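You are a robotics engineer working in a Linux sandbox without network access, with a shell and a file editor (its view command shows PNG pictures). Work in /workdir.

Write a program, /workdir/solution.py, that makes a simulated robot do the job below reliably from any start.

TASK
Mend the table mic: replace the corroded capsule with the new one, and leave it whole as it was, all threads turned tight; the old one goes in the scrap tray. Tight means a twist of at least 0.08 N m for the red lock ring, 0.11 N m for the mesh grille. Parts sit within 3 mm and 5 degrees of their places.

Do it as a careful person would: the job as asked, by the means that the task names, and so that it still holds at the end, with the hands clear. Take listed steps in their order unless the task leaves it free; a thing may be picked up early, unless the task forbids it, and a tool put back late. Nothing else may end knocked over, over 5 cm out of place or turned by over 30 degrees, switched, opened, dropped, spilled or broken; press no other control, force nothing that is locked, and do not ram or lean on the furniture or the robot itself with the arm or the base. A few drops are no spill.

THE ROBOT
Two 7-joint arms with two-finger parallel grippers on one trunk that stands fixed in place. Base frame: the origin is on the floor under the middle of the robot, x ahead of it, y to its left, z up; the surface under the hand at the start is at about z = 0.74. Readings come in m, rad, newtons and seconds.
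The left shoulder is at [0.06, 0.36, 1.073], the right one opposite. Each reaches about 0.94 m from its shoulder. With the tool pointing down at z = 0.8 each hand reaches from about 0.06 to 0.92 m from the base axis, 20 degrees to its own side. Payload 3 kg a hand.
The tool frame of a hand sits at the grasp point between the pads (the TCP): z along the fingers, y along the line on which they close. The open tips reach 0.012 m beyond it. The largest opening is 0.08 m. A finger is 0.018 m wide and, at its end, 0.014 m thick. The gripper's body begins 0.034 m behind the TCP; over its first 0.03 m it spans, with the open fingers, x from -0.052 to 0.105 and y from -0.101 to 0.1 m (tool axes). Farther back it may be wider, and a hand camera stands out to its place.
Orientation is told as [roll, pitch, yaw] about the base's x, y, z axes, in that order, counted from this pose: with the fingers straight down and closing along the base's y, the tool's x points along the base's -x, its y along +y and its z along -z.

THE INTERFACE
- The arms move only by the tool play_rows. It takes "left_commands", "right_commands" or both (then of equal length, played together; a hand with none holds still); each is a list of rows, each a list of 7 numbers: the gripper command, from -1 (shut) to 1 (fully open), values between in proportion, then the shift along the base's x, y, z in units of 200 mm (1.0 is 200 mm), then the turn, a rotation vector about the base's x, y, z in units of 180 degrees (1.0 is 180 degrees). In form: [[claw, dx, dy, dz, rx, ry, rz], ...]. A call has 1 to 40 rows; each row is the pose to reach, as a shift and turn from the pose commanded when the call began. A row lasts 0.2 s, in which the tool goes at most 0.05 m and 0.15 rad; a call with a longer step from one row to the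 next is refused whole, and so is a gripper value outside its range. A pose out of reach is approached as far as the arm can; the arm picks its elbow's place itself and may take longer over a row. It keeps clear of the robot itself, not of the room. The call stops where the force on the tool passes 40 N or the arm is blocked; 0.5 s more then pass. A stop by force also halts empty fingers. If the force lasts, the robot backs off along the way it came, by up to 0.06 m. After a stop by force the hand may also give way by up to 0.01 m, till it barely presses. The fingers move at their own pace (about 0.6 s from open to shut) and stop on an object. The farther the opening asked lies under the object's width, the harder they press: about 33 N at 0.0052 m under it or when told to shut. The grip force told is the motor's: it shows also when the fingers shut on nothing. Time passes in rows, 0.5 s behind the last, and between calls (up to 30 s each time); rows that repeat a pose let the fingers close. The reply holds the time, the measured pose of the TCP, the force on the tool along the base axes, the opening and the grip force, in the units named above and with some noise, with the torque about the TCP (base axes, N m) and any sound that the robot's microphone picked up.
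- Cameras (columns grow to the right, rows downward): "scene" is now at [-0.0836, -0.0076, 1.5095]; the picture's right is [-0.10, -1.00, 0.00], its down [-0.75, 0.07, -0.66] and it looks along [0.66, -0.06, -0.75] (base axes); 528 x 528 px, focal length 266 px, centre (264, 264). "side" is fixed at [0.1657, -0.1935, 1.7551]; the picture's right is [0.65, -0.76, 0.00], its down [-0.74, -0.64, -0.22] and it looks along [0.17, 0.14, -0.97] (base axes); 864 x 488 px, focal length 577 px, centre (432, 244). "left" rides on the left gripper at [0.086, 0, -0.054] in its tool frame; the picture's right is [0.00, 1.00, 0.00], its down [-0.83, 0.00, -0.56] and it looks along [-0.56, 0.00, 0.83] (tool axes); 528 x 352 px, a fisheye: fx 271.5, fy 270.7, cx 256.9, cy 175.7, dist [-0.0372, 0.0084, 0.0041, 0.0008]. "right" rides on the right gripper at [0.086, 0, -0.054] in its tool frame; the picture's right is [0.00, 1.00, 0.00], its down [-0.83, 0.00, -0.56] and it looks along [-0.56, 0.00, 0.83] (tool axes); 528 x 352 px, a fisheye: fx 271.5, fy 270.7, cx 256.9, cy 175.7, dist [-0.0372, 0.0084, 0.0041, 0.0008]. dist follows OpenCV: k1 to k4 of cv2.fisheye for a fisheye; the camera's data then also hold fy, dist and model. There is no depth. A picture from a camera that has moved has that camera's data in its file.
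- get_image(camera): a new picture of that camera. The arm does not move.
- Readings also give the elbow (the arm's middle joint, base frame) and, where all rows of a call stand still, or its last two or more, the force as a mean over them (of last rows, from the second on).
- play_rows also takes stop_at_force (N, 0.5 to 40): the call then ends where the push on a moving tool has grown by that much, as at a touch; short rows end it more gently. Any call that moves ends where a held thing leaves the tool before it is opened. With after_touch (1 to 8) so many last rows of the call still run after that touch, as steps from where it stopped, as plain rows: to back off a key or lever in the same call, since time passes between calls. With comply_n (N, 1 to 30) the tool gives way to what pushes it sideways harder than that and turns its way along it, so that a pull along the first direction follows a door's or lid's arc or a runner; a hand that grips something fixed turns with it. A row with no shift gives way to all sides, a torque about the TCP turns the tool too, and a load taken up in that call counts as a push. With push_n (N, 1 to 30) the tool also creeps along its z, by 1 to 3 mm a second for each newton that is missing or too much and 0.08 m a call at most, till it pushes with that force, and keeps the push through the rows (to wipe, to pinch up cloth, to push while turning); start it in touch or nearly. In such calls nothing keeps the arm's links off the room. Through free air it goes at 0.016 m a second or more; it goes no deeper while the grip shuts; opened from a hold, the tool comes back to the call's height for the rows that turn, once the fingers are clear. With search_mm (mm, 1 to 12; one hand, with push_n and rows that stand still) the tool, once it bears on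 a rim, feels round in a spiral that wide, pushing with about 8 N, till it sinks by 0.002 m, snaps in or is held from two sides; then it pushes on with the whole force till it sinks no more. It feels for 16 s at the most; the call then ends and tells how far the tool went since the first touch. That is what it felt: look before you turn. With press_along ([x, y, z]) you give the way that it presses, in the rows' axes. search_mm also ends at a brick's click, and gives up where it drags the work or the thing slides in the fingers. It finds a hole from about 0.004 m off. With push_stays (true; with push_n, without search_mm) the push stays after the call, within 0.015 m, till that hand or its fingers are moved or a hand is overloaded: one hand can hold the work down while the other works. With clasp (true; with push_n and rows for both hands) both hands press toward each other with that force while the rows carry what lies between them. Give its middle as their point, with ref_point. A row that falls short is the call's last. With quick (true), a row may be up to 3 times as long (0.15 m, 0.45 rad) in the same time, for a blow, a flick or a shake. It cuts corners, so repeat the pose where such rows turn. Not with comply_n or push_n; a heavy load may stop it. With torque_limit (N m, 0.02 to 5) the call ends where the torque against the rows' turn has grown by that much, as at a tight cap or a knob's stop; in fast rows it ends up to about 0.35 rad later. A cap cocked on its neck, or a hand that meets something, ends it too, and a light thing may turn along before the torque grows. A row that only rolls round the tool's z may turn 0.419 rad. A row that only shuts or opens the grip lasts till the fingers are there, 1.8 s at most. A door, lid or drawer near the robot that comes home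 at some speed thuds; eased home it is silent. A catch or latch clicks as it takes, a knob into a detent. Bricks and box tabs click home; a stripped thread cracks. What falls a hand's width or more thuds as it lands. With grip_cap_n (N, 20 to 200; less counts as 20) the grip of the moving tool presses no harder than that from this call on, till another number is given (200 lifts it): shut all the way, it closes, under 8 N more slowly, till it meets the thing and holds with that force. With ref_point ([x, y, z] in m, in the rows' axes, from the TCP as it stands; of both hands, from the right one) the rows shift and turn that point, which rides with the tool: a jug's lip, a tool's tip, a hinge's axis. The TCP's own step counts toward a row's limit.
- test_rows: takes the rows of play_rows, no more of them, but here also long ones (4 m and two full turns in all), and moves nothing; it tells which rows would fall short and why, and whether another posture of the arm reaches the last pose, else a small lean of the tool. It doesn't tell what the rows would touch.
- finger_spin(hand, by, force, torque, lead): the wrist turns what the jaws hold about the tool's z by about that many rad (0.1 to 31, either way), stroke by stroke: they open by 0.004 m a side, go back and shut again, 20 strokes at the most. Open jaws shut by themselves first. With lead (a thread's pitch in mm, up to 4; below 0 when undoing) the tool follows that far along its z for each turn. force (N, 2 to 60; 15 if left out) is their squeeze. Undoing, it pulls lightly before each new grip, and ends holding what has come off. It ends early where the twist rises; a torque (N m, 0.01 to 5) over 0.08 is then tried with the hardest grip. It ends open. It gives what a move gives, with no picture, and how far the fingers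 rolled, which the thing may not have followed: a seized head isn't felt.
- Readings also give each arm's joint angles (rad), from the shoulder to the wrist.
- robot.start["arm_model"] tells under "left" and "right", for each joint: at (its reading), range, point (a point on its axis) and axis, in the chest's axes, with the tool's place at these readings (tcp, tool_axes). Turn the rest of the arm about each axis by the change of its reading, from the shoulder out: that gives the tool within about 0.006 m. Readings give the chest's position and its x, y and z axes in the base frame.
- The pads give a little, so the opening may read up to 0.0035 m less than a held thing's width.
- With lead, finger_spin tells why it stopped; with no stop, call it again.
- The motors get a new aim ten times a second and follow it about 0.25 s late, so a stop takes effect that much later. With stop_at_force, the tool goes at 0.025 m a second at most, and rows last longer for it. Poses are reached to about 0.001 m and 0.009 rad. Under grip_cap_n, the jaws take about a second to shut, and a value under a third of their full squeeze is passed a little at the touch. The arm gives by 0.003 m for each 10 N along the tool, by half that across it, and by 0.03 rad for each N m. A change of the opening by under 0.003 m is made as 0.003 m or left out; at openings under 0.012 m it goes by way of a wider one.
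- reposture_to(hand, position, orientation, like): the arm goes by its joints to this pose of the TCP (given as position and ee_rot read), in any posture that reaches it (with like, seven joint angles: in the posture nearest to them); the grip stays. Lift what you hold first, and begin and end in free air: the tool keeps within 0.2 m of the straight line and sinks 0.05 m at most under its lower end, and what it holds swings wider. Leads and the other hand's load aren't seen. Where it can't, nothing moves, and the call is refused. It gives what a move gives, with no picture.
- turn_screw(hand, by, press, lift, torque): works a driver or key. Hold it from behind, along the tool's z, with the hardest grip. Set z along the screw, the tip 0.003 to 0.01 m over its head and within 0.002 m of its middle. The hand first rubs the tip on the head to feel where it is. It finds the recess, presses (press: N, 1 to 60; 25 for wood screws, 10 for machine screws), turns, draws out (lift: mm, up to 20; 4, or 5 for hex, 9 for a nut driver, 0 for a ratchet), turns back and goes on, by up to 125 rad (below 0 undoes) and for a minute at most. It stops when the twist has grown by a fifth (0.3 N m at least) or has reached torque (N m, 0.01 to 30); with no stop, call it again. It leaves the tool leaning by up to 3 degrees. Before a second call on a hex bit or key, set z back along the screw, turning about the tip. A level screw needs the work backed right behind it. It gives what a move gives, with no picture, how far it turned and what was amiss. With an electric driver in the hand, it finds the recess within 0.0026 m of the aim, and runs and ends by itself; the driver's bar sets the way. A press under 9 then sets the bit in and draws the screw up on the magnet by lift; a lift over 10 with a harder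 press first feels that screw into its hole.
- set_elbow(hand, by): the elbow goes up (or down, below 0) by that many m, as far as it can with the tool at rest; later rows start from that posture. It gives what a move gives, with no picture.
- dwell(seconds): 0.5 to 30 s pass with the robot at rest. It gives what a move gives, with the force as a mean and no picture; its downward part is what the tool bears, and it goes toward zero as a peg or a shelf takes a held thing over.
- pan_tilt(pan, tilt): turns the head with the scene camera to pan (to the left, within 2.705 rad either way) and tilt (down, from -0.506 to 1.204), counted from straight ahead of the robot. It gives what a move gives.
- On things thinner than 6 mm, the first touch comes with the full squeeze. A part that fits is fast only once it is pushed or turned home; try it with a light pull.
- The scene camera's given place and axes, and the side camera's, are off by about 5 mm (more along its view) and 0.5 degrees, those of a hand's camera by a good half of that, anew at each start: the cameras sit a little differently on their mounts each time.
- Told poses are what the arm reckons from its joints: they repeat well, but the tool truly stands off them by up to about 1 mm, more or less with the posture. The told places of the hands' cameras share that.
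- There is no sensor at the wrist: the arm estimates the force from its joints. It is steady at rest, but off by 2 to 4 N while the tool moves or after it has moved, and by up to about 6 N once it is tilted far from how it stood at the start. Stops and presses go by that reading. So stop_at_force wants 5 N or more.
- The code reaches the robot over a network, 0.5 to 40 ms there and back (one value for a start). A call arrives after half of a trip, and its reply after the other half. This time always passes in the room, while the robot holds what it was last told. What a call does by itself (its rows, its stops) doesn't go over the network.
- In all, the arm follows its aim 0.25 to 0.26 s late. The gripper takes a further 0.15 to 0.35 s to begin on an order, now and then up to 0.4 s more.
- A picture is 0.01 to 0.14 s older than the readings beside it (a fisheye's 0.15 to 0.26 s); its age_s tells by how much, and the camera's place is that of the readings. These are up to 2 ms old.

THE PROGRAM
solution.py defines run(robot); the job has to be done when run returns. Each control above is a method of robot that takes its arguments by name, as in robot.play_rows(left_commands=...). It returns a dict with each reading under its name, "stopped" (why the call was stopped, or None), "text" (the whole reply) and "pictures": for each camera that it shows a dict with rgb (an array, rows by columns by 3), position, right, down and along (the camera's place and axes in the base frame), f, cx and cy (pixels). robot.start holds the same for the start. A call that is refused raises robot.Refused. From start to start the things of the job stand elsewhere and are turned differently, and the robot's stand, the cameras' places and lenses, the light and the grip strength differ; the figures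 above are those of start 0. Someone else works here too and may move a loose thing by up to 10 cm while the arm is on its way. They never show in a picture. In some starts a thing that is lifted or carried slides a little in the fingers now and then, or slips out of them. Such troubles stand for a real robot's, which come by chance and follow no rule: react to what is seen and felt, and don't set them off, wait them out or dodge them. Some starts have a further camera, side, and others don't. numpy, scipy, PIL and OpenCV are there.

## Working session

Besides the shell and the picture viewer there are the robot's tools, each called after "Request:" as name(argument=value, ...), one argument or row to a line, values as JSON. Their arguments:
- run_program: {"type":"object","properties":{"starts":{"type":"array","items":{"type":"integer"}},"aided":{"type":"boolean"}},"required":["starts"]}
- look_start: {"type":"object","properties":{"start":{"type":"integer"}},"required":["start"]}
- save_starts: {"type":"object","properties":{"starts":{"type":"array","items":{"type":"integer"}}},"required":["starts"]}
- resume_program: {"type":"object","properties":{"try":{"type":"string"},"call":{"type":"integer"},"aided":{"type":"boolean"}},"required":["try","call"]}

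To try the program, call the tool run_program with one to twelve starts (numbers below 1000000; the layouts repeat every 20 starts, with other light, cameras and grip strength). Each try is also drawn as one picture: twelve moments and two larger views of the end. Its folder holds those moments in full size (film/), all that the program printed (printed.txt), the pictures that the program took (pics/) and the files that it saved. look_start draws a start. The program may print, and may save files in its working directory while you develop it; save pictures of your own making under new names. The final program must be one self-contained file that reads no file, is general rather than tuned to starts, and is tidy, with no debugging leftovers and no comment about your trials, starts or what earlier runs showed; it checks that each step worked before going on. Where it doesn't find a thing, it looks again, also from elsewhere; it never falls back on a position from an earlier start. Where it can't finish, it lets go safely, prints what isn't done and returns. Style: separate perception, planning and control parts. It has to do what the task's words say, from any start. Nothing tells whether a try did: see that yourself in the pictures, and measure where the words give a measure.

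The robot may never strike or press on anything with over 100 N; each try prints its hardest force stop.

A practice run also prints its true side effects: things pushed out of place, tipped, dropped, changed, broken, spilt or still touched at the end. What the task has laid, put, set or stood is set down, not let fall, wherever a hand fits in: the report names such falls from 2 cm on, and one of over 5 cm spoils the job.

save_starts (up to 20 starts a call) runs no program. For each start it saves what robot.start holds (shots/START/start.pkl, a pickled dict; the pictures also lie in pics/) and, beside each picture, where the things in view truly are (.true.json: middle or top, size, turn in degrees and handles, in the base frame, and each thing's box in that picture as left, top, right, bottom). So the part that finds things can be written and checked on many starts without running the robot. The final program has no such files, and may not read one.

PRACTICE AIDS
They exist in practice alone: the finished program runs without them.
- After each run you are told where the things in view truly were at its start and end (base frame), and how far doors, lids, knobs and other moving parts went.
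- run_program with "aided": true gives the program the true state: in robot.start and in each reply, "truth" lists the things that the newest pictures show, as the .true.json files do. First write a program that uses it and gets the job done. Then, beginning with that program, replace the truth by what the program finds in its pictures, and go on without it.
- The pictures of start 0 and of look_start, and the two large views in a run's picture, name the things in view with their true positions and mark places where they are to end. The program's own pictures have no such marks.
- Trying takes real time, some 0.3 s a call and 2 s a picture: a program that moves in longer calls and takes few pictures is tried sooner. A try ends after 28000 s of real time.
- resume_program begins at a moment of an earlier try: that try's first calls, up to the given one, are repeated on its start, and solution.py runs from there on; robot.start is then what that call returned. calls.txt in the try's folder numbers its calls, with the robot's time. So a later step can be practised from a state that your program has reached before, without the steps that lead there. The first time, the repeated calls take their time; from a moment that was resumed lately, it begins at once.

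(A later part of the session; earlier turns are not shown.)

```bash
cd /workdir; cat src/a_base.py src/b_shapes.py
```

```text
"""Mend the table mic: swap its corroded capsule for the new one and close it up again."""
import contextlib
import itertools
import re
from collections import namedtuple

import cv2
import numpy as np
from scipy.spatial.transform import Rotation

# ======================================================================================
# Geometry
# ======================================================================================

MM = 0.001
DEG = np.pi / 180
TURN = 2 * np.pi
UP = np.array([0.0, 0.0, 1.0])
FINGERS_DOWN = np.diag([-1.0, 1.0, -1.0])


class Setback(Exception):
    """A step did not work out; it may be tried again."""


class NoWay(Setback):
    """None of the plans for a step is within reach."""


class Lost(Setback):
    """A part is not where it was last known to be."""

    def __init__(self, body, message):
        super().__init__(message)
        self.body = body


def unit(v):
    return v / np.maximum(np.linalg.norm(v, axis=-1, keepdims=True), 1e-12)


def rotation(vector):
    return Rotation.from_rotvec(vector).as_matrix()


def level(heading):
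    return np.array([np.cos(heading), np.sin(heading), 0.0])


def heading_of(v):
    return np.arctan2(v[1], v[0])


def angle_between(a, b):
    return np.arctan2(np.linalg.norm(np.cross(a, b)), a @ b)


def swing(a, b):
    """The shortest rotation that takes direction a to direction b."""
    return rotation(unit(np.cross(a, b)) * angle_between(a, b))


def apart(p, q):
    """Distance in the horizontal plane."""
    return np.linalg.norm((np.asarray(p) - q)[..., :2], axis=-1)


def cheapest(rated):
    """The items of (cost, item) pairs, from the cheapest on."""
    return [item for _, item in sorted(rated, key=lambda pair: pair[0])]


class Pose:
    """A hand's pose: the TCP, an unwrapped yaw, and a lean in the yawed frame.

    The hand camera faces the way of the yaw; a positive pitch lifts the camera's side.
    """

    def __init__(self, position, yaw, pitch=0.0, roll=0.0):
        self.position = np.array(position, float)
        self.angles = np.array([yaw, pitch, roll], float)
        self.yaw = yaw
        self.axes = rotation(UP * yaw) @ rotation([roll, pitch, 0.0]) @ FINGERS_DOWN

    @staticmethod
    def of(position, axes, near_yaw):
        turned = axes @ FINGERS_DOWN
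        _, _, z, w = Rotation.from_matrix(turned).as_quat()
        yaw = 2 * np.arctan2(z, w)
        yaw += TURN * np.round((near_yaw - yaw) / TURN)
        roll, pitch, _ = Rotation.from_matrix(rotation(-UP * yaw) @ turned).as_rotvec()
        return Pose(position, yaw, pitch, roll)

    def shifted(self, by):
        return Pose(self.position + by, *self.angles)

    def at_height(self, z):
        return self.shifted(UP * (z - self.position[2]))

    def yawed(self, yaw):
        return Pose(self.position, yaw, *self.angles[1:])

    def toward(self, other, share):
        return Pose(self.position + share * (other.position - self.position),
                    *(self.angles + share * (other.angles - self.angles)))

    def is_near(self, other, distance, angle):
        return (np.linalg.norm(other.position - self.position) < distance
                and np.abs(other.angles - self.angles).max() < angle)

    def to_base(self, points):
        return self.position + points @ self.axes.T

    def to_tool(self, points):
        return (points - self.position) @ self.axes


def between(poses, step, turn):
    """Poses that lead from the first through the others, no farther apart than a step and a turn."""
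    path = []
    for start, end in zip(poses, poses[1:]):
        count = int(np.ceil(max(np.linalg.norm(end.position - start.position) / step,
                                np.linalg.norm(end.angles - start.angles) / turn, 1e-6)))
        path += [start.toward(end, (i + 1) / count) for i in range(count)]
    return path


def carrying(held, base, yaw):
    """The pose in which a part, given in the tool frame, stands upright with its bottom at base."""
    roll, pitch, _ = Rotation.from_matrix(swing(FINGERS_DOWN @ held.axis, UP)).as_rotvec()
    return Pose(base - Pose(base, yaw, pitch, roll).axes @ held.base, yaw, pitch, roll)


# ======================================================================================
# The things and the hand
# ======================================================================================

class Shape:
    """A solid of revolution.

    Its section runs from the axis out along the bottom, up, and back to the axis. Each
    corner is (radius, height, whether it shows as an edge, colour from there on), in mm.
    """

    CELL = 0.1 * MM

    def __init__(self, *corners):
        self.section = np.array([c[:2] for c in corners]) * MM
        self.creases = [c[2] for c in corners]
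        self.colours = [c[3] for c in corners]
        self.radius, self.height = self.section.max(0)
        run = np.diff(self.section, axis=0)
        self.lengths = np.linalg.norm(run, axis=1)
        self.normals = unit(run[:, ::-1] * [1, -1])
        cells = np.round(self.section / self.CELL).astype(np.int32) + [0, 1]
        filled = cv2.fillPoly(np.zeros(cells.max(0)[::-1] + 2, np.uint8), [cells], 1)
        self.filled = cv2.erode(filled, np.ones((5, 5))) > 0
        circles = [a + (b - a) * share for a, b, length in zip(self.section, self.section[1:], self.lengths)
                   for share in np.arange(0, 1, 9 * MM / length)]
        self.cloud = np.array([r * level(angle) + UP * h for r, h in circles
                               for angle in np.arange(0, TURN, TURN / max(8, min(24, int(r / MM))))])

    def holds(self, radius, height):
        row = np.clip(np.round(height / self.CELL).astype(int) + 1, 0, self.filled.shape[0] - 1)
        return self.filled[row, np.minimum(np.round(radius / self.CELL).astype(int), self.filled.shape[1] - 1)]


def capsule_shape(colour):
    return Shape((0, 0, 0, "dark"), (6.1, 0, 1, "dark"), (6.1, 9.3, 0, colour), (11.3, 9.3, 1, colour),
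                 (11.3, 12.5, 1, colour), (8.3, 12.5, 0, colour), (8.3, 35, 1, None), (0, 35, 0, None))


SHAPES = {
    "mic": Shape((0, 0, 0, None), (55, 0, 1, "dark"), (55, 7.5, 0, "dark"), (19.2, 13, 0, None), (21.9, 35, 0, None),
                 (21.9, 71.7, 1, "gold"), (21.9, 76.1, 1, None), (21.9, 84.8, 1, None), (18.5, 84.8, 0, "gold"),
                 (18.5, 93.7, 1, "gold"), (11.5, 93.7, 0, "gold"), (11.5, 103.5, 1, "gold"), (7.5, 103.5, 1, None),
                 (7.5, 93, 0, None), (0, 93, 0, None)),
    "grille": Shape((0, 56, 0, None), (19, 56, 0, None), (19, 0, 0, None), (22, 0, 1, None), (22, 13, 1, None),
                    (21.5, 13.1, 0, "grey"), (21.5, 56.3, 1, "grey"), (22.2, 57.5, 0, "grey"), (22.2, 58.4, 0, "grey"),
                    (19, 62.6, 0, "grey"), (14, 65.8, 0, "grey"), (7, 67.9, 0, "grey"), (0, 68.5, 0, None)),
    "foam": Shape((0, 21, 0, None), (9, 21, 0, None), (9, 0, 1, "gold"), (16.5, 0, 1, "gold"),
                  (16.5, 25.6, 0, "gold"), (13.1, 30.2, 0, "gold"), (0, 30.2, 0, None)),
    "ring": Shape((8.7, 10, 0, None), (12, 10, 0, None), (12, 0, 1, "red"), (16.3, 0, 1, "red"),
                  (16.3, 13.3, 1, "red"), (8.7, 13.3, 1, None), (8.7, 10, 0, None)),
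    "new capsule": capsule_shape("gold"),
    "old capsule": capsule_shape("olive"),
    "nest": Shape((7, 0, 0, None), (16.5, 0, 1, "wood"), (16.5, 10, 1, "wood"), (7, 10, 1, None), (7, 0, 0, None)),
}

Part = namedtuple("Part", [
    "colour",  # what it is looked for by
    "seat",  # the height of its bottom over the mic's foot when it is home
    "play",  # how much higher it rests before it is screwed or pressed home
    "entry",  # the height of its bottom at which the close fit begins
    "free",  # the fingers stay above this height of it
    "width",  # where it is held
    "slope",  # of its axis when it lies on its side
    "squash",  # for a soft part, how far it is squeezed; the fingers shut all the way on the others
])
PARTS = {
    "grille": Part("grey", 84.7 * MM, 3 * MM, 94 * MM, 36 * MM, 43 * MM, 0, None),
    "foam": Part("gold", 109.3 * MM, 0, 129 * MM, 8 * MM, 32.5 * MM, 0, 2.5 * MM),
    "ring": Part("red", 96 * MM, 3 * MM, 119 * MM, 2 * MM, 31.5 * MM, 0, None),
    "old capsule": Part("olive", 94.1 * MM, 1.3 * MM, 103.4 * MM, 14.5 * MM, 16.4 * MM, -7.6 * DEG, None),
    "new capsule": Part("gold", 94.1 * MM, 1.3 * MM, 103.4 * MM, 14.5 * MM, 16.4 * MM, -7.6 * DEG, None),
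}
CLEAR_MATCH = {"grille": 0.17, "foam": 0.4, "ring": 0.28, "old capsule": 0.2, "new capsule": 0.16, "nest": 0.3}
THREADED, THREAD_TURNS, THREAD_PITCH = ("grille", "ring"), 3, 1 * MM
ASSEMBLY = ["new capsule", "ring", "foam", "grille"]


def sticks(name, rise):
    """Whether a part that rests so far over its seat has not slid down as far as it should."""
    return rise > PARTS[name].play + 2.5 * MM


class Body:
    """A thing in its place: the middle of its bottom and the direction of its axis."""

    def __init__(self, name, base, axis=UP):
        self.name, self.shape = name, SHAPES[name]
        self.base, self.axis = np.array(base, float), unit(np.array(axis, float))

    @property
    def middle(self):
        return self.point(self.shape.height / 2)

    @property
    def stands(self):
        return abs(self.axis[2]) > 0.5

    @property
    def is_upside_down(self):
        return self.axis[2] < -0.5

    @property
    def lowest(self):
        radius, height = self.shape.section.T
        return self.base[2] + (height * self.axis[2] - radius * np.hypot(*self.axis[:2])).min()

    def point(self, height):
        return self.base + self.axis * height

    def rests_like(self, other):
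        """Whether this is in about the same place as another and the same way up."""
        return apart(self.middle, other.middle) < 20 * MM and abs(self.axis[2] - other.axis[2]) < 0.5

    def moved(self, shift, turn=(0, 0, 0)):
        axis = rotation(turn) @ self.axis
        return Body(self.name, self.middle + shift - axis * self.shape.height / 2, axis)

    def in_tool(self, pose):
        return Body(self.name, pose.to_tool(self.base), self.axis @ pose.axes)

    def in_base(self, pose):
        return Body(self.name, pose.to_base(self.base), pose.axes @ self.axis)

    def cloud(self):
        return self.base + self.shape.cloud @ swing(UP, self.axis + 1e-9).T

    def distance(self, points):
        """From the points to the cylinder that encloses this body."""
        radius, height = self.polar(points)
        half = self.shape.height / 2
        return np.hypot(np.maximum(radius - self.shape.radius, 0), np.maximum(np.abs(height - half) - half, 0))

    def polar(self, points):
        offset = points - self.base
        height = offset @ self.axis
        return np.sqrt(np.maximum((offset * offset).sum(-1) - height ** 2, 0)), height

    def hides(self, points, eye):
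        """Which of the points lie behind this body, seen from the eye."""
        rays = unit(eye - points)
        span = np.hypot(self.shape.radius, self.shape.height / 2)
        nearest = ((self.middle - points) * rays).sum(1)
        hidden = np.linalg.norm(points + rays * nearest[:, None] - self.middle, axis=1) < span
        hidden &= nearest > -span
        steps = np.maximum(nearest[hidden] - span, 1.5 * MM)[:, None] + np.arange(0, 2 * span, 1.2 * MM)
        march = points[hidden, None] + rays[hidden, None] * steps[..., None]
        hidden[hidden] = self.shape.holds(*self.polar(march)).any(1)
        return hidden

    def _frame(self, eye):
        offset = eye - self.base
        front = unit(offset - self.axis * (offset @ self.axis) + 1e-9 * np.array([1.0, 2.0, 3.0]))
        return front, np.cross(self.axis, front), offset @ front, offset @ self.axis

    def outline(self, eye, spacing):
        """Points and tangents on the creases and the silhouette, seen from the eye."""
        shape, (front, side, eye_out, eye_up) = self.shape, self._frame(eye)
        points, tangents = [], []

        def facing(segment, angle):
            (r, h), (nr, nh) = shape.section[segment], shape.normals[segment]
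            return nr * (eye_out * np.cos(angle) - r) + nh * (eye_up - h) > 0

        for i, ((r, h), (nr, nh)) in enumerate(zip(shape.section, shape.normals)):
            if i and r:
                angle = np.linspace(0, TURN, int(max(12, TURN * r / spacing)), endpoint=False)
                before, after = facing(i - 1, angle), facing(i, angle)
                angle = angle[before | after if shape.creases[i] else before != after][:, None]
                points.append(self.point(h) + r * (np.cos(angle) * front + np.sin(angle) * side))
                tangents.append(np.cos(angle) * side - np.sin(angle) * front)
            cosine = (r - nh * (eye_up - h) / nr) / eye_out if nr > 0.1 else 2
            count = int(shape.lengths[i] / spacing + 0.5)
            if abs(cosine) < 1 and count:
                run = shape.section[i + 1] - shape.section[i]
                along = shape.section[i] + run * (np.arange(count)[:, None] + 0.5) / count
                for sine in np.sqrt(1 - cosine ** 2) * np.array([1, -1]):
                    frame = np.array([cosine * front + sine * side, self.axis])
                    points.append(self.base + along @ frame)
                    tangents.append(np.tile(unit(run @ frame), (count, 1)))
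        return np.vstack(points), np.vstack(tangents)

    def skin(self, eye, spacing):
        """Points on the coloured faces that are turned to the eye, and their colours."""
        shape, (front, side, _, _) = self.shape, self._frame(eye)
        points, colours = [], []
        for i, colour in enumerate(shape.colours[:-1]):
            count = int(shape.lengths[i] / spacing + 0.7) if colour else 0
            for share in (np.arange(count) + 0.5) / max(count, 1):
                r, h = shape.section[i] + share * (shape.section[i + 1] - shape.section[i])
                angle = np.linspace(0, TURN, int(TURN * r / spacing) + 1, endpoint=False)[:, None]
                out = np.cos(angle) * front + np.sin(angle) * side
                ring = self.point(h) + r * out
                normal = shape.normals[i, 0] * out + shape.normals[i, 1] * self.axis
                points.append(ring[(unit(eye - ring) * normal).sum(1) > 0.3])
                colours += [colour] * len(points[-1])
        return np.vstack(points), np.array(colours)


class Hand:
    """A gripper in its place, as boxes in the tool frame."""

    CAMERA = np.array([86.0, 0.0, -54.0]) * MM
    GAZE = unit(np.array([-0.56, 0.0, 0.83]))
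    TIP, HALF_FINGER, WIDEST = 12 * MM, 9 * MM, 80 * MM
    BODY = np.array([[(-52, -101, -66), (105, 101, -34)], [(-56, -56, -280), (56, 56, -66)]]) * MM
    CORNERS = np.array(list(itertools.product((0, 1), repeat=3)))

    def __init__(self, pose, opening):
        self.pose, self.opening = pose, opening

    def fingers(self):
        half = self.opening / 2 / MM
        boxes = [[(-9, half, -12), (9, half + 14, 12)], [(-9, half + 4, -36), (9, half + 26, -8)]]
        return np.array(boxes + [np.sort(np.array(box) * [1, -1, 1], axis=0) for box in boxes]) * MM

    def boxes(self):
        return np.concatenate([self.fingers(), self.BODY])

    def corners(self):
        """The corners of each box, in the base frame."""
        boxes = self.boxes()
        return self.pose.to_base(boxes[:, :1] + self.CORNERS * (boxes[:, 1:] - boxes[:, :1]))

    def cloud(self):
        points = []
        for low, high in self.boxes():
            ticks = [np.linspace(a, b, int((b - a) / 0.025) + 2) for a, b in zip(low, high)]
            points.append(np.stack(np.meshgrid(*ticks), -1).reshape(-1, 3))
        return self.pose.to_base(np.vstack(points))

    def distances(self, points):
        """From each box to the nearest of the points."""
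        local, boxes = self.pose.to_tool(points), self.boxes()
        gaps = np.maximum(np.maximum(boxes[:, :1] - local, local - boxes[:, 1:]), 0)
        return np.sqrt((gaps * gaps).sum(-1).min(-1))

    @staticmethod
    def extent(axes, direction):
        """How far the fingertips reach from the TCP in a direction."""
        return Hand.TIP * max(axes[:, 2] @ direction, 0) + Hand.HALF_FINGER * abs(axes[:, 0] @ direction)

    @staticmethod
    def looking_at(target, distance, yaw, pitch):
        """The pose in which the camera has the target in the middle of its picture."""
        return Pose(target - Pose(target, yaw, pitch).axes @ (Hand.CAMERA + Hand.GAZE * distance), yaw, pitch)

    def hides(self, points, eye):
        """Which of the points lie behind the fingers or the palm, seen from the eye."""
        start, end = self.pose.to_tool(points), self.pose.to_tool(eye)
        run = end - start + 1e-12
        hidden = np.zeros(len(points), bool)
        palm = np.array([(-38, -104, -130), (40, 104, -33)]) * MM
        for low, high in [*self.fingers(), palm]:
            a, b = (low - 1.5 * MM - start) / run, (high + 1.5 * MM - start) / run
            enter, leave = np.minimum(a, b).max(1), np.maximum(a, b).min(1)
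            hidden |= (enter < leave) & (leave > 0) & (enter < 1)
        return hidden


class Slab:
    """A level rectangle: its middle, the heading of its short sides, and its half sizes."""

    def __init__(self, centre, heading, half):
        self.centre, self.heading, self.half = np.array(centre, float), heading, np.array(half)
        self.axes = rotation(UP * heading)[:, :2]

    def local(self, points):
        return (points - self.centre) @ self.axes

    def margin(self, points):
        """How far inside the edge points are; negative outside."""
        return (self.half - np.abs(self.local(points))).min(-1)

    def grid(self, step, margin):
        x, y = (np.linspace(-h, h, int(2 * h / step) + 1) for h in self.half - margin)
        return self.centre + np.array(list(itertools.product(x, y))) @ self.axes.T


class Bench:
    """What is known of the table top."""

    BOARD_THICKNESS = 9 * MM
    LEAFLET_FOOT, LEAFLET_LEAN = 204 * MM, 25 * DEG  # from the middle of the board, level with its top
    TRAY_HALF, TRAY_RIM, TRAY_FLOOR = np.array([40, 50]) * MM, 22 * MM, 4 * MM

    def __init__(self, board):
        self.board, self.tray, self.mic = board, None, None
        self.mounted = ["old capsule", "ring", "foam", "grille"]
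        self.loose = {}

    def floor(self, points, doubt=0.0):
        """The height of the table, the board or the tray at some points; within the doubt, the higher one."""
        height = self.board.centre[2] - self.BOARD_THICKNESS * (self.board.margin(points) < -doubt)
        return height + (self.TRAY_FLOOR * (self.tray.margin(points) > -doubt) if self.tray else 0)

    def ground(self, points, doubt=0.0):
        """The height of what things at some points rest on: the floor, or the mic's foot."""
        height = self.floor(points, doubt)
        if self.mic is not None:
            height = height + np.interp(apart(points, self.mic) - doubt / 4, *SHAPES["mic"].section[3:1:-1].T, right=0)
        return height

    def before_leaflet(self, points):
        """How far points are before, over or beside the slanted leaflet that stands behind the board."""
        height, local = points[..., 2] - self.board.centre[2], self.board.local(points)
        ahead = (self.LEAFLET_FOOT - local[..., 0]) * np.cos(self.LEAFLET_LEAN) + height * np.sin(self.LEAFLET_LEAN)
        return np.max([ahead, height - 0.256, np.abs(local[..., 1]) - 0.21], axis=0)

    def offers_prop(self, place, name):
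        """Whether there is anything near a place that a part could lean on."""
        gaps = [abs(self.board.margin(place)), self.before_leaflet(place)]
        gaps += [body.distance(place) for body in self.bodies(but=name)]
        gaps += [-self.tray.margin(place)] if self.tray else []
        return min(gaps) < SHAPES[name].radius + SHAPES[name].height / 2

    def is_in_tray(self, name):
        return name in self.loose and self.tray.margin(self.loose[name].middle) > 8 * MM

    def takes(self, name):
        """Whether the next place on the mic is this part's."""
        if not self.mounted:
            return name.endswith("capsule")
        return [name] == ASSEMBLY[len(self.mounted):][:1]

    def seated(self, name, raised=0.0):
        return Body(name, self.mic + UP * (PARTS[name].seat + raised))

    def stack(self, mic=None):
        """The mic and what shows of the parts on it."""
        mic = self.mic if mic is None else mic
        names = ["grille"] if "grille" in self.mounted else self.mounted
        return [Body("mic", mic)] + [Body(name, mic + UP * PARTS[name].seat) for name in names]

    def top(self):
        """The height of the mic with what is on it."""
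        return max(body.point(body.shape.height)[2] for body in self.stack(self.board.centre))

    def hover_place(self):
        """Where the bottom of a part waits over the mic."""
        return np.r_[self.mic[:2], self.top() + 12 * MM]

    def tray_cloud(self):
        points = self.tray.grid(3 * MM, 0) if self.tray else np.zeros((0, 3))
        if self.tray:
            points = points[self.tray.margin(points) < 7 * MM][::2]
            points[:, 2] = self.board.centre[2] + self.TRAY_RIM
        return points

    def bodies(self, but=None):
        return ([] if self.mic is None else self.stack()) + [b for b in self.loose.values() if b.name != but]
```

```bash
cd /workdir; cat src/e_job.py | head -380
```

```text
# ======================================================================================
# The job
# ======================================================================================

class Job:
    """Does the next step that the state of the bench calls for, until none is left."""

    TABLE_HEIGHT = 0.74
    MOST_STEPS, MOST_SETBACKS, MOST_ALIKE = 40, 30, 7
    TIGHT, HARD_STOP = 0.14, 0.3  # N m: a little more than the threads need; the very end of a thread
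    NUDGE = 5 * DEG  # the mic may turn along by this much when a thread comes tight

    def __init__(self, robot):
        self.robot, self.sounds = robot, []
        self.left, self.right = self.arms = [Arm(robot, side, self.sounds) for side in ("left", "right")]
        self.bench = self.planner = self.mic_at_first = None
        self.calibrated, self.tight, self.scrapped, self.checked = [], set(), False, False
        self.unsure, self.lost_at, self.setbacks = set(), {}, []
        self.turns_in = dict.fromkeys(THREADED, THREAD_TURNS)

    # ---- The order of things

    def run(self):
        upset = False
        while self.has_patience:
            try:
                if upset:
                    self.clear_hands()
                for step, *arguments in itertools.islice(iter(self.next_step, None), self.MOST_STEPS):
                    NOTE("=====", step.__name__, [getattr(a, "side", a) for a in arguments])
                    self.unwind_arms()
                    step(*arguments)
                if self.next_step():
                    raise Setback("the job is going round in circles")
                print("The mic is mended.")
                return
            except (Setback, self.robot.Refused) as setback:
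                print(f"Setback: {setback}")
                NOTE("!!!!!", setback)
                self.setbacks.append(str(setback))
                upset = True
                if isinstance(setback, Lost):
                    self.lost_at[setback.body.name] = setback.body.middle
        self.give_up()

    def next_step(self):
        bench = self.bench
        if bench is None:
            return (self.find_bench,)
        for arm in (self.right, self.left):
            if arm not in self.calibrated:
                return self.calibrate, arm
        for name in PARTS:
            if name in self.unsure or (name not in bench.mounted and name not in bench.loose):
                return self.search, name
        if "old capsule" in bench.mounted:
            return self.take_off, bench.mounted[-1]
        if not (self.scrapped and bench.is_in_tray("old capsule")):
            return (self.scrap,)
        if bench.mounted == ["new capsule"] and not self.has_clicked():
            return (self.press_capsule,)
        if bench.mounted and bench.mounted[-1] in THREADED and bench.mounted[-1] not in self.tight:
            return self.tighten, bench.mounted[-1]
        if len(bench.mounted) < len(ASSEMBLY):
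            return self.put_on, ASSEMBLY[len(bench.mounted)]
        return None if self.checked else (self.check,)

    @property
    def has_patience(self):
        alike = max(map(self.setbacks.count, self.setbacks), default=0)
        return len(self.setbacks) < self.MOST_SETBACKS and alike < self.MOST_ALIKE

    def has_clicked(self, name="new capsule"):
        """Whether a part was heard to click home; only the new capsule does."""
        return name == "new capsule" and self.sounds[-1:] == ["snap"]

    def clear_hands(self):
        """Lets go safely, and takes the hands out of the way."""
        for arm in sorted(self.arms, key=lambda arm: arm.held is not None) if self.bench else ():
            if arm.held:
                arm.go(self.planner.from_above(arm.aim, arm.held)[0], step=0.01)
                self.set_down(arm, self.planner.free_spots(arm.held.name))
            elif not arm.is_home:
                arm.set_opening(max(arm.opening, arm.read("width") + LEEWAY))
                if arm.reaches([backed_off(arm.aim)]):
                    arm.go(backed_off(arm.aim), step=0.015)
            self.send_home(arm)

    def give_up(self):
        for _ in range(3):
            try:
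                self.clear_hands()
                break
            except (Setback, self.robot.Refused) as setback:
                print(f"Setback: {setback}")
        mounted, undone = self.bench.mounted if self.bench else ["old capsule"], []
        if not (self.bench and self.bench.is_in_tray("old capsule")):
            undone.append("the old capsule is not in the tray")
        for name in ASSEMBLY:
            if name not in mounted or "old capsule" in mounted:
                undone.append(f"the {name} has not been fitted")
            elif name in THREADED and name not in self.tight:
                undone.append(f"the {name} is not tight")
        print("Not done: " + "; ".join(undone or ["the last check"]) + ".")

    # ---- Moving and looking

    def other(self, arm):
        return self.right if arm is self.left else self.left

    def approach(self, plan):
        """Takes an arm to the first pose of a plan if it can carry it out and get home again; returns whether so."""
        arm = plan.arm
        for route in self.planner.routes(arm, plan.poses[0]):
            ways_home = self.planner.passages(plan.poses[-1], arm.home, arm.held)
            if any(arm.reaches(route + plan.poses[1:] + way) for way in ways_home):
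                arm.go(*route, rest=2)
                if not arm.held:
                    arm.set_opening(plan.opening)
                return True
        return False

    def begin(self, plans, alone=True):
        """Approaches the best plan that is within reach, if need be from home; returns that plan."""
        tried = []
        for plan in itertools.islice(plans, 10):
            if alone:
                self.send_home(self.other(plan.arm))
            if self.approach(plan):
                return plan
            tried.append(plan)
        away = [arm for arm in self.arms if not arm.is_home and any(plan.arm is arm for plan in tried)]
        if not away:
            raise NoWay("no pose for the next step is within reach")
        for arm in away:
            self.send_home(arm)
            arm.unwind()
        return self.begin(tried, alone)

    def send_home(self, arm):
        if arm.is_home or self.approach(Plan(arm, [arm.home])):
            return
        for high in itertools.islice(filter(lambda pose: arm.reaches([pose]), self.planner.escapes(arm)), 3):
            arm.go(high)
            arm.unwind()
            if arm.is_home or self.approach(Plan(arm, [arm.home])):
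                return
        raise NoWay(f"the {arm.side} arm finds no way home")

    def unwind_arms(self):
        for arm in self.arms:
            if self.bench and arm.is_wound_up:
                self.send_home(arm)
                arm.unwind()

    def view(self, arm):
        return View(arm.picture(), [arm.hand, self.other(arm).hand], arm.camera_error)

    def look(self, arm):
        """Takes a picture and notes where the mic and the loose things in it are now."""
        bench, view = self.bench, self.view(arm)
        if arm.held and PARTS[arm.held.name].squash and not is_in_hand(view, arm.pose.axes[:, 1], arm.load):
            raise arm.loss()
        view.hands += [arm.load] if arm.held else []
        for name, body in bench.loose.items():
            if view.shows(body.middle[None], bench.bodies(but=name)).all() and view.pixel_size(body.middle) < 1.5 * MM:
                found = find_thing(view, bench, name)
                if found and apart(found.middle, body.middle) > 12 * MM:
                    self.note(found)
        return view

    def note(self, body):
        """Takes note of a loose thing that has been seen from afar only."""
        self.bench.loose[body.name] = body
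        self.unsure |= {body.name} & set(PARTS)

    def look_down(self, place, distance, yaw):
        """The view of a place on the table, or None if no hand can take it."""
        arms = [self.left] if place[1] > -0.22 else [self.right]
        try:
            plans = self.planner.looks(arms, np.r_[place[:2], self.bench.board.centre[2]], distance, yaw, 20 * DEG)
            return self.look(self.begin(plans).arm)
        except NoWay:
            return None

    def inspect(self, name):
        """Looks closely at a part that was seen from afar; returns whether it is there."""
        bench = self.bench
        for yaw in (0, 1.6, -1.6):
            place = bench.loose[name].middle
            view = self.look_down(place, 0.2, yaw)
            earlier = bench.loose.pop(name)
            body = view and find_thing(view, bench, name)
            bench.loose[name] = body or earlier
            if body and apart(body.middle, place) < 0.06:
                self.unsure.discard(name)
                return True
        self.lost_at[name] = bench.loose.pop(name).middle
        self.unsure.discard(name)
        return False

    def survey(self, arm):
        """Looks over the board for the mic, the tray and what lies about."""
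        bench = self.bench
        for shift, yaw in itertools.product((0, 0.12, -0.12), (0, -arm.sign * 1.2)):
            self.begin(self.planner.looks([arm], bench.board.centre + [0, shift, 0], 0.4, yaw, 30 * DEG))
            view = self.view(arm)
            if not shift and not yaw:
                bench.board = find_board(view, bench.board.centre[2]) or bench.board
            bench.tray = find_tray(view, bench) or bench.tray
            mic = find_mic(view, bench)
            if mic is not None:
                bench.mic = mic
                for name in ["new capsule", "nest"]:
                    if name not in (*bench.mounted, *bench.loose) and (body := find_thing(view, bench, name)):
                        self.note(body)
                if bench.tray:
                    return
        raise Setback("the mic or the tray is not to be seen")

    def find_mic(self, arm):
        """Places the mic from where the hand stands; returns the view, or None if it has moved away."""
        view = self.look(arm)
        mic = find_mic(view, self.bench)
        if mic is None:
            self.survey(arm)
            return None
        moved, self.bench.mic = apart(mic, self.bench.mic), mic
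        return view if moved < 10 * MM else None

    def stand_over_mic(self, arm, yaw):
        """Places the mic from straight above; returns the view."""
        for _ in range(3):
            self.begin([Plan(arm, [Pose(self.bench.hover_place() + UP * 35 * MM, yaw)])])
            view = self.find_mic(arm)
            if view:
                return view
        raise Setback("the mic is not to be seen from above")

    def side_views(self):
        """Views of the top of the mic from several sides."""
        for yaw in (0, -2.2, -1.1):
            self.begin(self.planner.looks([self.left], self.bench.hover_place() - UP * 0.035, 0.17, yaw, -20 * DEG))
            view = self.find_mic(self.left)
            if view:
                yield view

    def height_on_mic(self, name):
        """How far over its seat a part sits on the mic, or None."""
        rises = (height_on_mic(view, self.bench, name) for view in self.side_views())
        return next((rise for rise in rises if rise is not None), None)

    def look_on_mic(self, name):
        """A part that has fallen onto the mic, if two views agree on it, or None."""
        seen = []
        for body in filter(None, (find_on_mic(view, self.bench, name) for view in self.side_views())):
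            for other in seen:
                if np.linalg.norm(body.middle - other.middle) < 7 * MM:
                    return Body(name, (body.base + other.base) / 2, body.axis + other.axis)
            seen.append(body)
        return None

    # ---- Steps that find things

    def find_bench(self):
        height = self.TABLE_HEIGHT + Bench.BOARD_THICKNESS
        board = find_board(View(self.robot.start["pictures"]["scene"]), height)
        if board is None:
            for arm in self.arms:
                arm.go(arm.home.at_height(max(arm.home.position[2], arm.aim.position[2])), arm.home)
        for pan, tilt in itertools.product((0, -0.5, 0.5), (0.9, 1.15)):
            if board is None:
                self.robot.pan_tilt(pan=pan, tilt=tilt)
                board = find_board(View(self.robot.get_image(camera="scene")["pictures"]["scene"]), height)
        if board is None:
            raise Setback("the board is not to be seen")
        self.bench = Bench(board)
        self.planner = Planner(self.bench, self.arms)

    def calibrate(self, arm):
        """Learns from views of the mic how this arm's camera and readings are off."""
        bench, views, mics = self.bench, [], []
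        self.survey(arm)
        first, last = arm.yaw_range(bench.mic, (55 + 6 * len(self.setbacks)) * DEG)[::-arm.sign]
        for share, pitch in ((0.25, 25), (0, 0), (0.5, 0), (1, 0), (1, -25)):
            yaw = first + share * (last - first)
            if pitch:
                self.begin(self.planner.looks([arm], bench.mic + UP * 0.1, 0.205, yaw, pitch * DEG))
            else:
                self.begin([Plan(arm, [Pose(bench.hover_place() + UP * 40 * MM, yaw)])])
            view = self.view(arm)
            mic = find_mic(view, bench)
            if mic is not None:
                views.append(view)
                mics.append(mic)
                bench.mic = mic
        result = calibrate(views, mics, bench) if len(views) >= 4 else None
        if result is None:
            raise Setback(f"the {arm.side} camera's views of the mic do not agree")
        arm.camera_error, bench.mic = result
        if self.calibrated:
            error = bench.mic - self.mic_at_first
            arm.correct_position(error if np.linalg.norm(error) < 4 * MM else UP * error[2])
            bench.mic = bench.mic - arm.position_error
        self.mic_at_first, bench.board.centre[2] = bench.mic, bench.mic[2]
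        self.calibrated.append(arm)

    def search(self, name):
        """Looks for a part where it was last seen, on the mic, and then on and round the board."""
        bench = self.bench
        if name in bench.loose and self.inspect(name):
            return
        last = self.lost_at.get(name, bench.mic)
        if bench.takes(name) and (body := self.look_on_mic(name)):
            if sticks(name, (body.middle - bench.seated(name).middle)[2]) or angle_between(body.axis, UP) > 6 * DEG:
                self.lift_off(body)
            else:
                bench.mounted.append(name)
            return
        places = sorted(bench.board.grid(0.2, -0.02), key=lambda place: apart(place, last))
        for yaw, place in [(0, last), (1.6, last), (-1.6, last), *itertools.product((0, 1.6, -1.6), places)]:
            view = self.look_down(place, 0.3, yaw)
            if view and (body := find_thing(view, bench, name, enough=0.7)):
                self.note(body)
                if self.inspect(name):
                    return
        raise Setback(f"the {name} is not to be found")

    def check(self):
        """Looks once more at the tray and the mic, and takes the hands away."""
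        self.begin(self.planner.looks([self.left], self.bench.tray.centre, 0.25, 0, 10 * DEG))
        self.bench.tray = find_tray(self.look(self.left), self.bench) or self.bench.tray
        rise = self.height_on_mic("grille")
        if rise is None or rise > 1.5 * MM:
            self.tight.discard("grille")
            raise Setback("the grille does not look home")
        self.clear_hands()
        self.checked = True

    # ---- Steps that carry things

    def pick(self, name, grasps):
        """Picks up a loose part by one of grasps(body); returns the arm."""
        bench, seen_from = self.bench, None
        for _ in range(5):
            plan = self.begin(grasps(bench.loose[name]))
            arm = plan.arm
            if seen_from and arm.aim.is_near(seen_from, 15 * MM, 15 * DEG):
                break
            seen_from, earlier = arm.aim, bench.loose[name]
            body = find_thing(self.look(arm), bench, name)
            if not (body and body.rests_like(earlier)):
                self.note(body or earlier)
                raise Setback(f"the {name} is no longer as it was")
            bench.loose[name] = body
        else:
            raise Setback(f"the {name} does not look the same twice")
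        pose = plan.poses[-1]
        try:
            arm.reach_for(name, pose)
            held, width = gripped(bench.loose[name], arm.pose)
            arm.shut_on(name, width)
        except Setback:
            self.planner.missed_grasps.append(pose)
            self.unsure.add(name)
            raise
        arm.hold(held, pose.angles[1:])
        del bench.loose[name]
        self.unsure.discard(name)
        arm.go(arm.aim.shifted(UP * 15 * MM), self.planner.from_above(pose, held)[0], step=0.02)
        return arm

    def pick_to_carry(self, name, arms):
        """Picks up a loose part by any grasp; returns the arm. If it is hemmed in, moves its neighbour away."""
        bench = self.bench
        try:
            return self.pick(name, lambda body: self.planner.grasps_to_carry(arms, body))
        except NoWay:
            place = bench.loose[name].middle
            neighbours = cheapest((apart(body.middle, place), other) for other, body in bench.loose.items()
```

```bash
cd /workdir; cat src/e_job.py | tail -n +381; cat dev/inject2.py
```

```text
                                  if other in PARTS and other != name and apart(body.middle, place) < 0.19)
            if not neighbours:
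                raise
        arm = self.pick(neighbours[0], lambda body: self.planner.grasps_to_carry(self.arms, body))
        self.set_down(arm, self.planner.free_spots(neighbours[0], place))
        raise Setback(f"the {neighbours[0]} had to be moved out of the way")

    def set_down(self, arm, spots, suits=lambda body: True):
        bench = self.bench
        self.begin(self.planner.settings_down(arm, spots, suits))
        self.look(arm)
        _, (_, pose, _), opening = self.begin(self.planner.settings_down(arm, spots, suits))
        arm.go(pose.shifted(UP * 26 * MM), step=0.02)
        if PARTS[arm.held.name].squash:
            arm.touch(pose.shifted(-UP * 2 * MM), step=2 * MM)
        elif not arm.touch(pose.shifted(-UP * 25 * MM), step=2 * MM):
            raise Setback(f"the {arm.held.name} did not meet the ground")
        body = arm.load
        bench.loose[body.name] = body.moved(UP * (bench.ground(body.middle) - body.lowest))
        arm.set_opening(opening)
        arm.go(backed_off(arm.aim), step=0.015, rest=2)
        found = find_thing(self.view(arm), bench, body.name)
        if found and found.rests_like(bench.loose[body.name]):
            bench.loose[body.name] = found
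        else:
            self.note(found or bench.loose[body.name])

    def scrap(self):
        """Sets the old capsule down in the tray; one that has fallen in is set down anew if a hand can get at it."""
        bench, name = self.bench, "old capsule"
        if bench.is_in_tray(name):
            misses = sum(bench.tray.margin(pose.position) > 0 for pose in self.planner.missed_grasps)
            if misses > 2 or not next(self.planner.grasps_to_carry([self.left], bench.loose[name]), None):
                self.scrapped = True
                return
        self.scrapped = False
        arm = self.left if self.left.held else self.pick_to_carry(name, self.arms)
        if arm is self.right:
            self.set_down(arm, self.planner.free_spots(name), lambda body: strain(self.left, Pose(body.middle, 0)) < 0.75)
            raise Setback(f"the {name} had to be moved for the left hand")
        self.set_down(arm, [(0, bench.tray.centre)])
        self.scrapped = True

    def fetch(self, name):
        """Picks up a part so that it can be mounted, or else moves it to a better place; returns the arm."""
        arms = self.arms[::-1] if name == "new capsule" else self.arms
        try:
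            arm = self.pick(name, lambda body: self.planner.grasps_to_mount(arms, body))
        except NoWay:
            axis = self.bench.loose[name].axis
            arm = self.pick_to_carry(name, arms)
            self.set_down(arm, self.planner.free_spots(name),
                          lambda body: (body.stands or body.axis @ axis < 0.9) and self.planner.lies_well(arms, body))
            raise Setback(f"the {name} had to be moved for a better grip") from None
        return self.turn_over(arm) if arm.load.is_upside_down else arm

    def turn_over(self, giver):
        """Passes a part that is held upside down to the other hand; returns that arm."""
        taker, name = self.other(giver), giver.held.name
        self.begin(self.planner.offerings(giver))
        pose = self.begin(self.planner.takings(taker, giver), alone=False).poses[-1]
        taker.go(backed_off(pose, 45 * MM), step=0.02)
        taker.reach_for(name, pose)
        held, width = gripped(giver.load, taker.pose)
        taker.shut_on(name, width)
        giver.set_opening(giver.held_width + LEEWAY)
        taker.hold(held)
        giver.go(backed_off(giver.aim, 0.12), step=0.015)
        return taker

    # ---- Steps on the mic

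    def stand_over(self, name, yaw):
        """Takes the left hand over the top part of the mic, and makes sure that it is there."""
        if height_on_mic(self.stand_over_mic(self.left, yaw), self.bench, name) is None:
            self.bench.mounted.pop()
            raise Setback(f"the {name} is not to be seen on the mic")

    def grip_on_mic(self, name, yaw):
        """Shuts the left hand on the top part of the mic."""
        arm = self.left
        self.stand_over(name, yaw)
        pose = grip_pose(self.as_screwed(name), yaw)
        arm.set_opening(PARTS[name].width + LEEWAY)
        arm.go(backed_off(pose, 35 * MM), step=0.015)
        arm.reach_for(name, pose)
        arm.settle(pose)
        arm.shut_on(name)

    def as_screwed(self, name, more=0.0):
        """Where a part sits on the mic now, or after some more turns."""
        turns = np.clip(self.turns_in.get(name, THREAD_TURNS) + more, 0, THREAD_TURNS)
        return self.bench.seated(name, (THREAD_TURNS - turns) * THREAD_PITCH)

    def stroke_ends(self):
        return self.left.yaw_range(self.bench.mic, 20 * DEG)

    def screw(self, name, angle, rate=0.3, **options):
        """Turns the gripped part in by an angle, or out, within one stroke; returns whether it was stopped."""
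        arm, (first, last) = self.left, self.stroke_ends()[::-1 if angle > 0 else 1]
        if abs(last - arm.aim.yaw) < self.NUDGE:
            arm.roll_back(grip_pose(self.as_screwed(name), first), PARTS[name].width + LEEWAY)
            arm.shut_on(name)
        start = arm.aim.yaw
        angle = np.sign(angle) * min(abs(angle), abs(last - start))
        pose = grip_pose(self.as_screwed(name, angle / TURN), start - angle).shifted(-UP * 0.7 * MM * (angle > 0))
        try:
            return arm.twist(pose, rate, **options)
        finally:
            self.turns_in[name] += (start - arm.aim.yaw) / TURN

    def nudge(self, name, angle):
        """Turns the gripped part slowly and without pushing it aside, so that the mic stays put."""
        self.bench.mic = np.r_[self.left.pose.position[:2], self.bench.mic[2]]
        self.screw(name, angle, self.NUDGE)

    def comes_free(self, arm, held, watcher):
        """Lifts the gripped part a little, and goes back if the mic comes along; returns whether it stayed."""
        gripping = arm.aim
        arm.go(gripping.shifted(UP * 12 * MM), step=2 * MM, rest=2)
        if mic_is_lifted(self.view(watcher), self.bench, 12 * MM, held.in_base(arm.pose)):
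            arm.go(gripping, step=2 * MM)
            return False
        return True

    def put_aside(self, held):
        """Takes a part that has come free away from the mic."""
        arm = self.left
        if held.name in THREADED:
            self.turns_in[held.name] = 0.0
        if held.name.endswith("capsule"):
            self.sounds.clear()
        arm.hold(held)
        arm.go(self.planner.from_above(arm.aim, held)[0], step=0.01)
        if held.name == "old capsule":
            self.scrap()
        else:
            self.set_down(arm, self.planner.free_spots(held.name))

    def take_off(self, name):
        """Takes the top part off the mic; a thread that has only just caught is run in a little first, or it binds."""
        screwed = name in THREADED
        run_in = 80 * DEG if screwed and self.turns_in[name] < 0.2 else 0.0
        self.grip_on_mic(name, self.stroke_ends()[0] + run_in if screwed else 0.0)
        if run_in:
            self.screw(name, run_in)
        for _ in range(2 if screwed else 0):
            self.nudge(name, -3 * self.NUDGE)
        for _ in range(4 if screwed else 1):
            while screwed and self.turns_in[name] > -0.12:
                if self.screw(name, -(self.turns_in[name] + 0.18) * TURN):
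                    raise Setback(f"the {name} does not turn")
            held = self.as_screwed(name).in_tool(self.left.pose)
            if self.comes_free(self.left, held, self.left):
                self.tight.discard(self.bench.mounted.pop())
                return self.put_aside(held)
            if screwed:
                self.turns_in[name] = 0.5
        raise Setback(f"the {name} does not come off")

    def lift_off(self, body):
        """Takes a part off the mic that is cocked on it or has stuck short of its seat."""
        arm = self.left
        pose = self.begin(self.planner.liftings(arm, body)).poses[-1]
        arm.reach_for(body.name, pose)
        held, width = gripped(body, arm.pose)
        arm.shut_on(body.name, width)
        if not self.comes_free(arm, held, arm):
            raise Setback(f"the {body.name} does not come off")
        self.put_aside(held)

    def put_on(self, name):
        bench, part = self.bench, PARTS[name]
        arm = self.fetch(name)
        for _ in range(3):
            plan = self.begin(self.planner.mountings(arm, arm.held, arm.held_width))
            if self.find_mic(arm):
                break
        watcher, yaw = self.other(arm), plan.poses[0].yaw
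        self.begin(self.planner.watchings(watcher, plan), alone=False)
        for _ in range(3):
            self.align(arm, watcher, yaw)
            if self.lower(arm, watcher, yaw):
                break
        else:
            raise Setback(f"the {name} does not go onto the mic")
        mic = find_mic(self.view(watcher), bench, [arm.load])
        if not self.has_clicked(name) and (mic is None or apart(mic, bench.mic) > 6 * MM):
            raise Setback(f"the mic is not under the {name}")
        arm.set_opening(part.width + LEEWAY)
        bench.mounted.append(name)
        arm.go(backed_off(arm.aim), step=0.01)
        bench.mic = bench.mic if mic is None else mic
        rise = height_on_mic(self.view(watcher), bench, name)
        self.send_home(watcher)
        if rise is None and not self.has_clicked(name):
            bench.mounted.pop()
            raise Setback(f"the {name} is not to be seen on its seat")

    def align(self, arm, watcher, yaw):
        """Brings the held part squarely over the mic, by the pictures of both hands."""
        bench = self.bench
        for _ in range(4):
            arm.settle(carrying(arm.held, bench.hover_place(), yaw))
            result = measure_mating(self.view(arm), self.view(watcher), bench, arm.pose, arm.load)
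            if result is None:
                raise Setback(f"the {arm.held.name} is not to be seen in the hand")
            bench.mic, part = result
            NOTE(CHECK(bench.mic, part))
            arm.held = part.in_tool(arm.pose)
            goal = carrying(arm.held, bench.hover_place(), yaw)
            if not arm.pose.is_near(goal, 15 * MM, 12 * DEG):
                raise Setback(f"the {part.name} does not sit in the hand as it was taken")
            if arm.pose.is_near(goal, 2 * MM, 2 * DEG):
                return

    def lower(self, arm, watcher, yaw):
        """Feels the held part down onto the mic; returns whether it has got to its seat or has caught on."""
        name = arm.held.name
        part, home = PARTS[name], carrying(arm.held, self.bench.seated(name).base, yaw)
        entry = home.shifted(UP * (part.entry - part.seat + 2 * MM))
        arm.settle(carrying(arm.held, self.bench.hover_place(), yaw))
        if arm.touch(entry):
            return self.has_clicked(name) or not self.comes_free(arm, arm.held, watcher)
        for aside in np.array([(0, 0, 0), (1, 0, 0), (-1, 0, 0), (0, 1, 0), (0, -1, 0)]) * MM:
            arm.settle(entry.shifted(aside))
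            met = arm.touch(home.shifted(aside - UP * 4 * MM), step=1.5 * MM)
            rise = arm.pose.position[2] - home.position[2]
            NOTE("lowered", met, rise * 1000)
            if self.has_clicked(name) or (not sticks(name, rise) and (met or rise > -3 * MM or part.squash)):
                return True
            if not self.comes_free(arm, arm.held, watcher):
                return True
        return False

    def press_capsule(self):
        """Pushes the new capsule home with the shut fingertips."""
        arm = self.left
        self.stand_over("new capsule", 0.0)
        capsule = self.bench.seated("new capsule")
        top = Pose(capsule.point(capsule.shape.height + Hand.TIP), 0.0)
        arm.set_opening(0)
        arm.go(top.shifted(UP * 12 * MM), step=0.01)
        for force in (25, 31):
            if not self.has_clicked() and arm.touch(top.shifted(-UP * 12 * MM), step=2 * MM):
                arm.feel(arm.aim.shifted(-UP * 15 * MM), force, 1 * MM)
        arm.go(top.shifted(UP * 30 * MM), step=5 * MM)
        if not self.has_clicked():
            raise Setback("the new capsule does not click home")

    def tighten(self, name):
        """Screws a part down: briskly while its thread is sure to be free, then bit by bit till it is tight."""
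        arm, opening = self.left, PARTS[name].width + LEEWAY
        self.grip_on_mic(name, self.stroke_ends()[1])
        while (free := THREAD_TURNS - 0.12 - self.turns_in[name]) > 0.02:
            if self.screw(name, free * TURN, torque_limit=0.35):
                twist = arm.release_twist(opening)
                arm.shut_on(name)
                if twist > self.TIGHT:
                    break
        readings, twists = [arm.torque()], [0.0]
        while self.turns_in[name] < THREAD_TURNS + 1.2:
            self.nudge(name, self.NUDGE)
            due = abs(self.turns_in[name] - THREAD_TURNS) < 0.03
            if not due and twists[-1] < self.TIGHT and arm.torque() < np.median(readings[-5:]) + 0.1:
                readings.append(arm.torque())
                twists.append(0.0)
                continue
            twists.append(arm.release_twist(opening))
            NOTE("twist", self.turns_in[name], twists[-1])
            if twists[-1] > self.HARD_STOP or sum(twist > self.TIGHT for twist in twists[-8:]) >= 5:
                break
            readings.append(arm.torque())
            arm.shut_on(name)
        arm.set_opening(opening)
        arm.go(backed_off(arm.aim), step=0.015)
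        turns, self.turns_in[name] = self.turns_in[name], min(self.turns_in[name], THREAD_TURNS)
        if not THREAD_TURNS - 0.3 < turns < THREAD_TURNS + 1.2:
            self.take_off(name)
            raise Setback(f"the {name} did not run home on its thread")
        print(f"The {name} is tight at {twists[-1]:.2f} N m.")
        self.turns_in[name] = THREAD_TURNS
        self.tight.add(name)


def run(robot):
    Job(robot).run()
DevJob.MOST_SETBACKS = 16
INJ = dict(rng=None, todo=None)
def _drop(job, arm):
    if INJ['rng'] is None:
        INJ['rng'] = rng = np.random.default_rng(int(job.robot.start['pictures']['scene']['rgb'].sum()))
        a, b = rng.permutation(['new capsule', 'ring', 'foam', 'old capsule'])[:2]
        INJ['todo'] = {a: 'gap', b: 'foot'}
    rng, bench, name = INJ['rng'], job.bench, arm.held.name
    kind = INJ['todo'].pop(name, None)
    if not kind: return
    for _ in range(8):
        if kind == 'gap':
            pose = Pose(bench.board.centre + [0.178, rng.uniform(-0.16, -0.03) if arm is job.right else rng.uniform(-0.14, 0.02), 0.045], rng.uniform(-0.15, 0.15), -17 * DEG)
        else:
            yaw = rng.uniform(-1.5, 0) * arm.sign
            pose = Pose(bench.mic - 0.056 * level(yaw) + UP * 0.045, yaw, -33 * DEG)
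        ob = Obstacles(bench, bench.bodies(), leaflet_margin=0.003)
        if ob.allow([*job.planner.from_above(backed_off(pose), arm.held), pose], 0.05, room=-0.004) and job.approach(Plan(arm, [backed_off(pose), pose])):
            arm.go(pose, step=0.015); log('INJECT', name, kind, pose.position)
            lost = Lost(arm.load, f'the {name} slipped out of the fingers')
            arm.set_opening(arm.held_width + 10 * MM)
            raise lost
    log('INJECT failed', name, kind)
_set_down0, _fetch0 = Job.set_down, Job.fetch
def _set_down(self, arm, *a, **k):
    _drop(self, arm); return _set_down0(self, arm, *a, **k)
def _fetch(self, name):
    arm = _fetch0(self, name); _drop(self, arm); return arm
Job.set_down, Job.fetch = _set_down, _fetch
```

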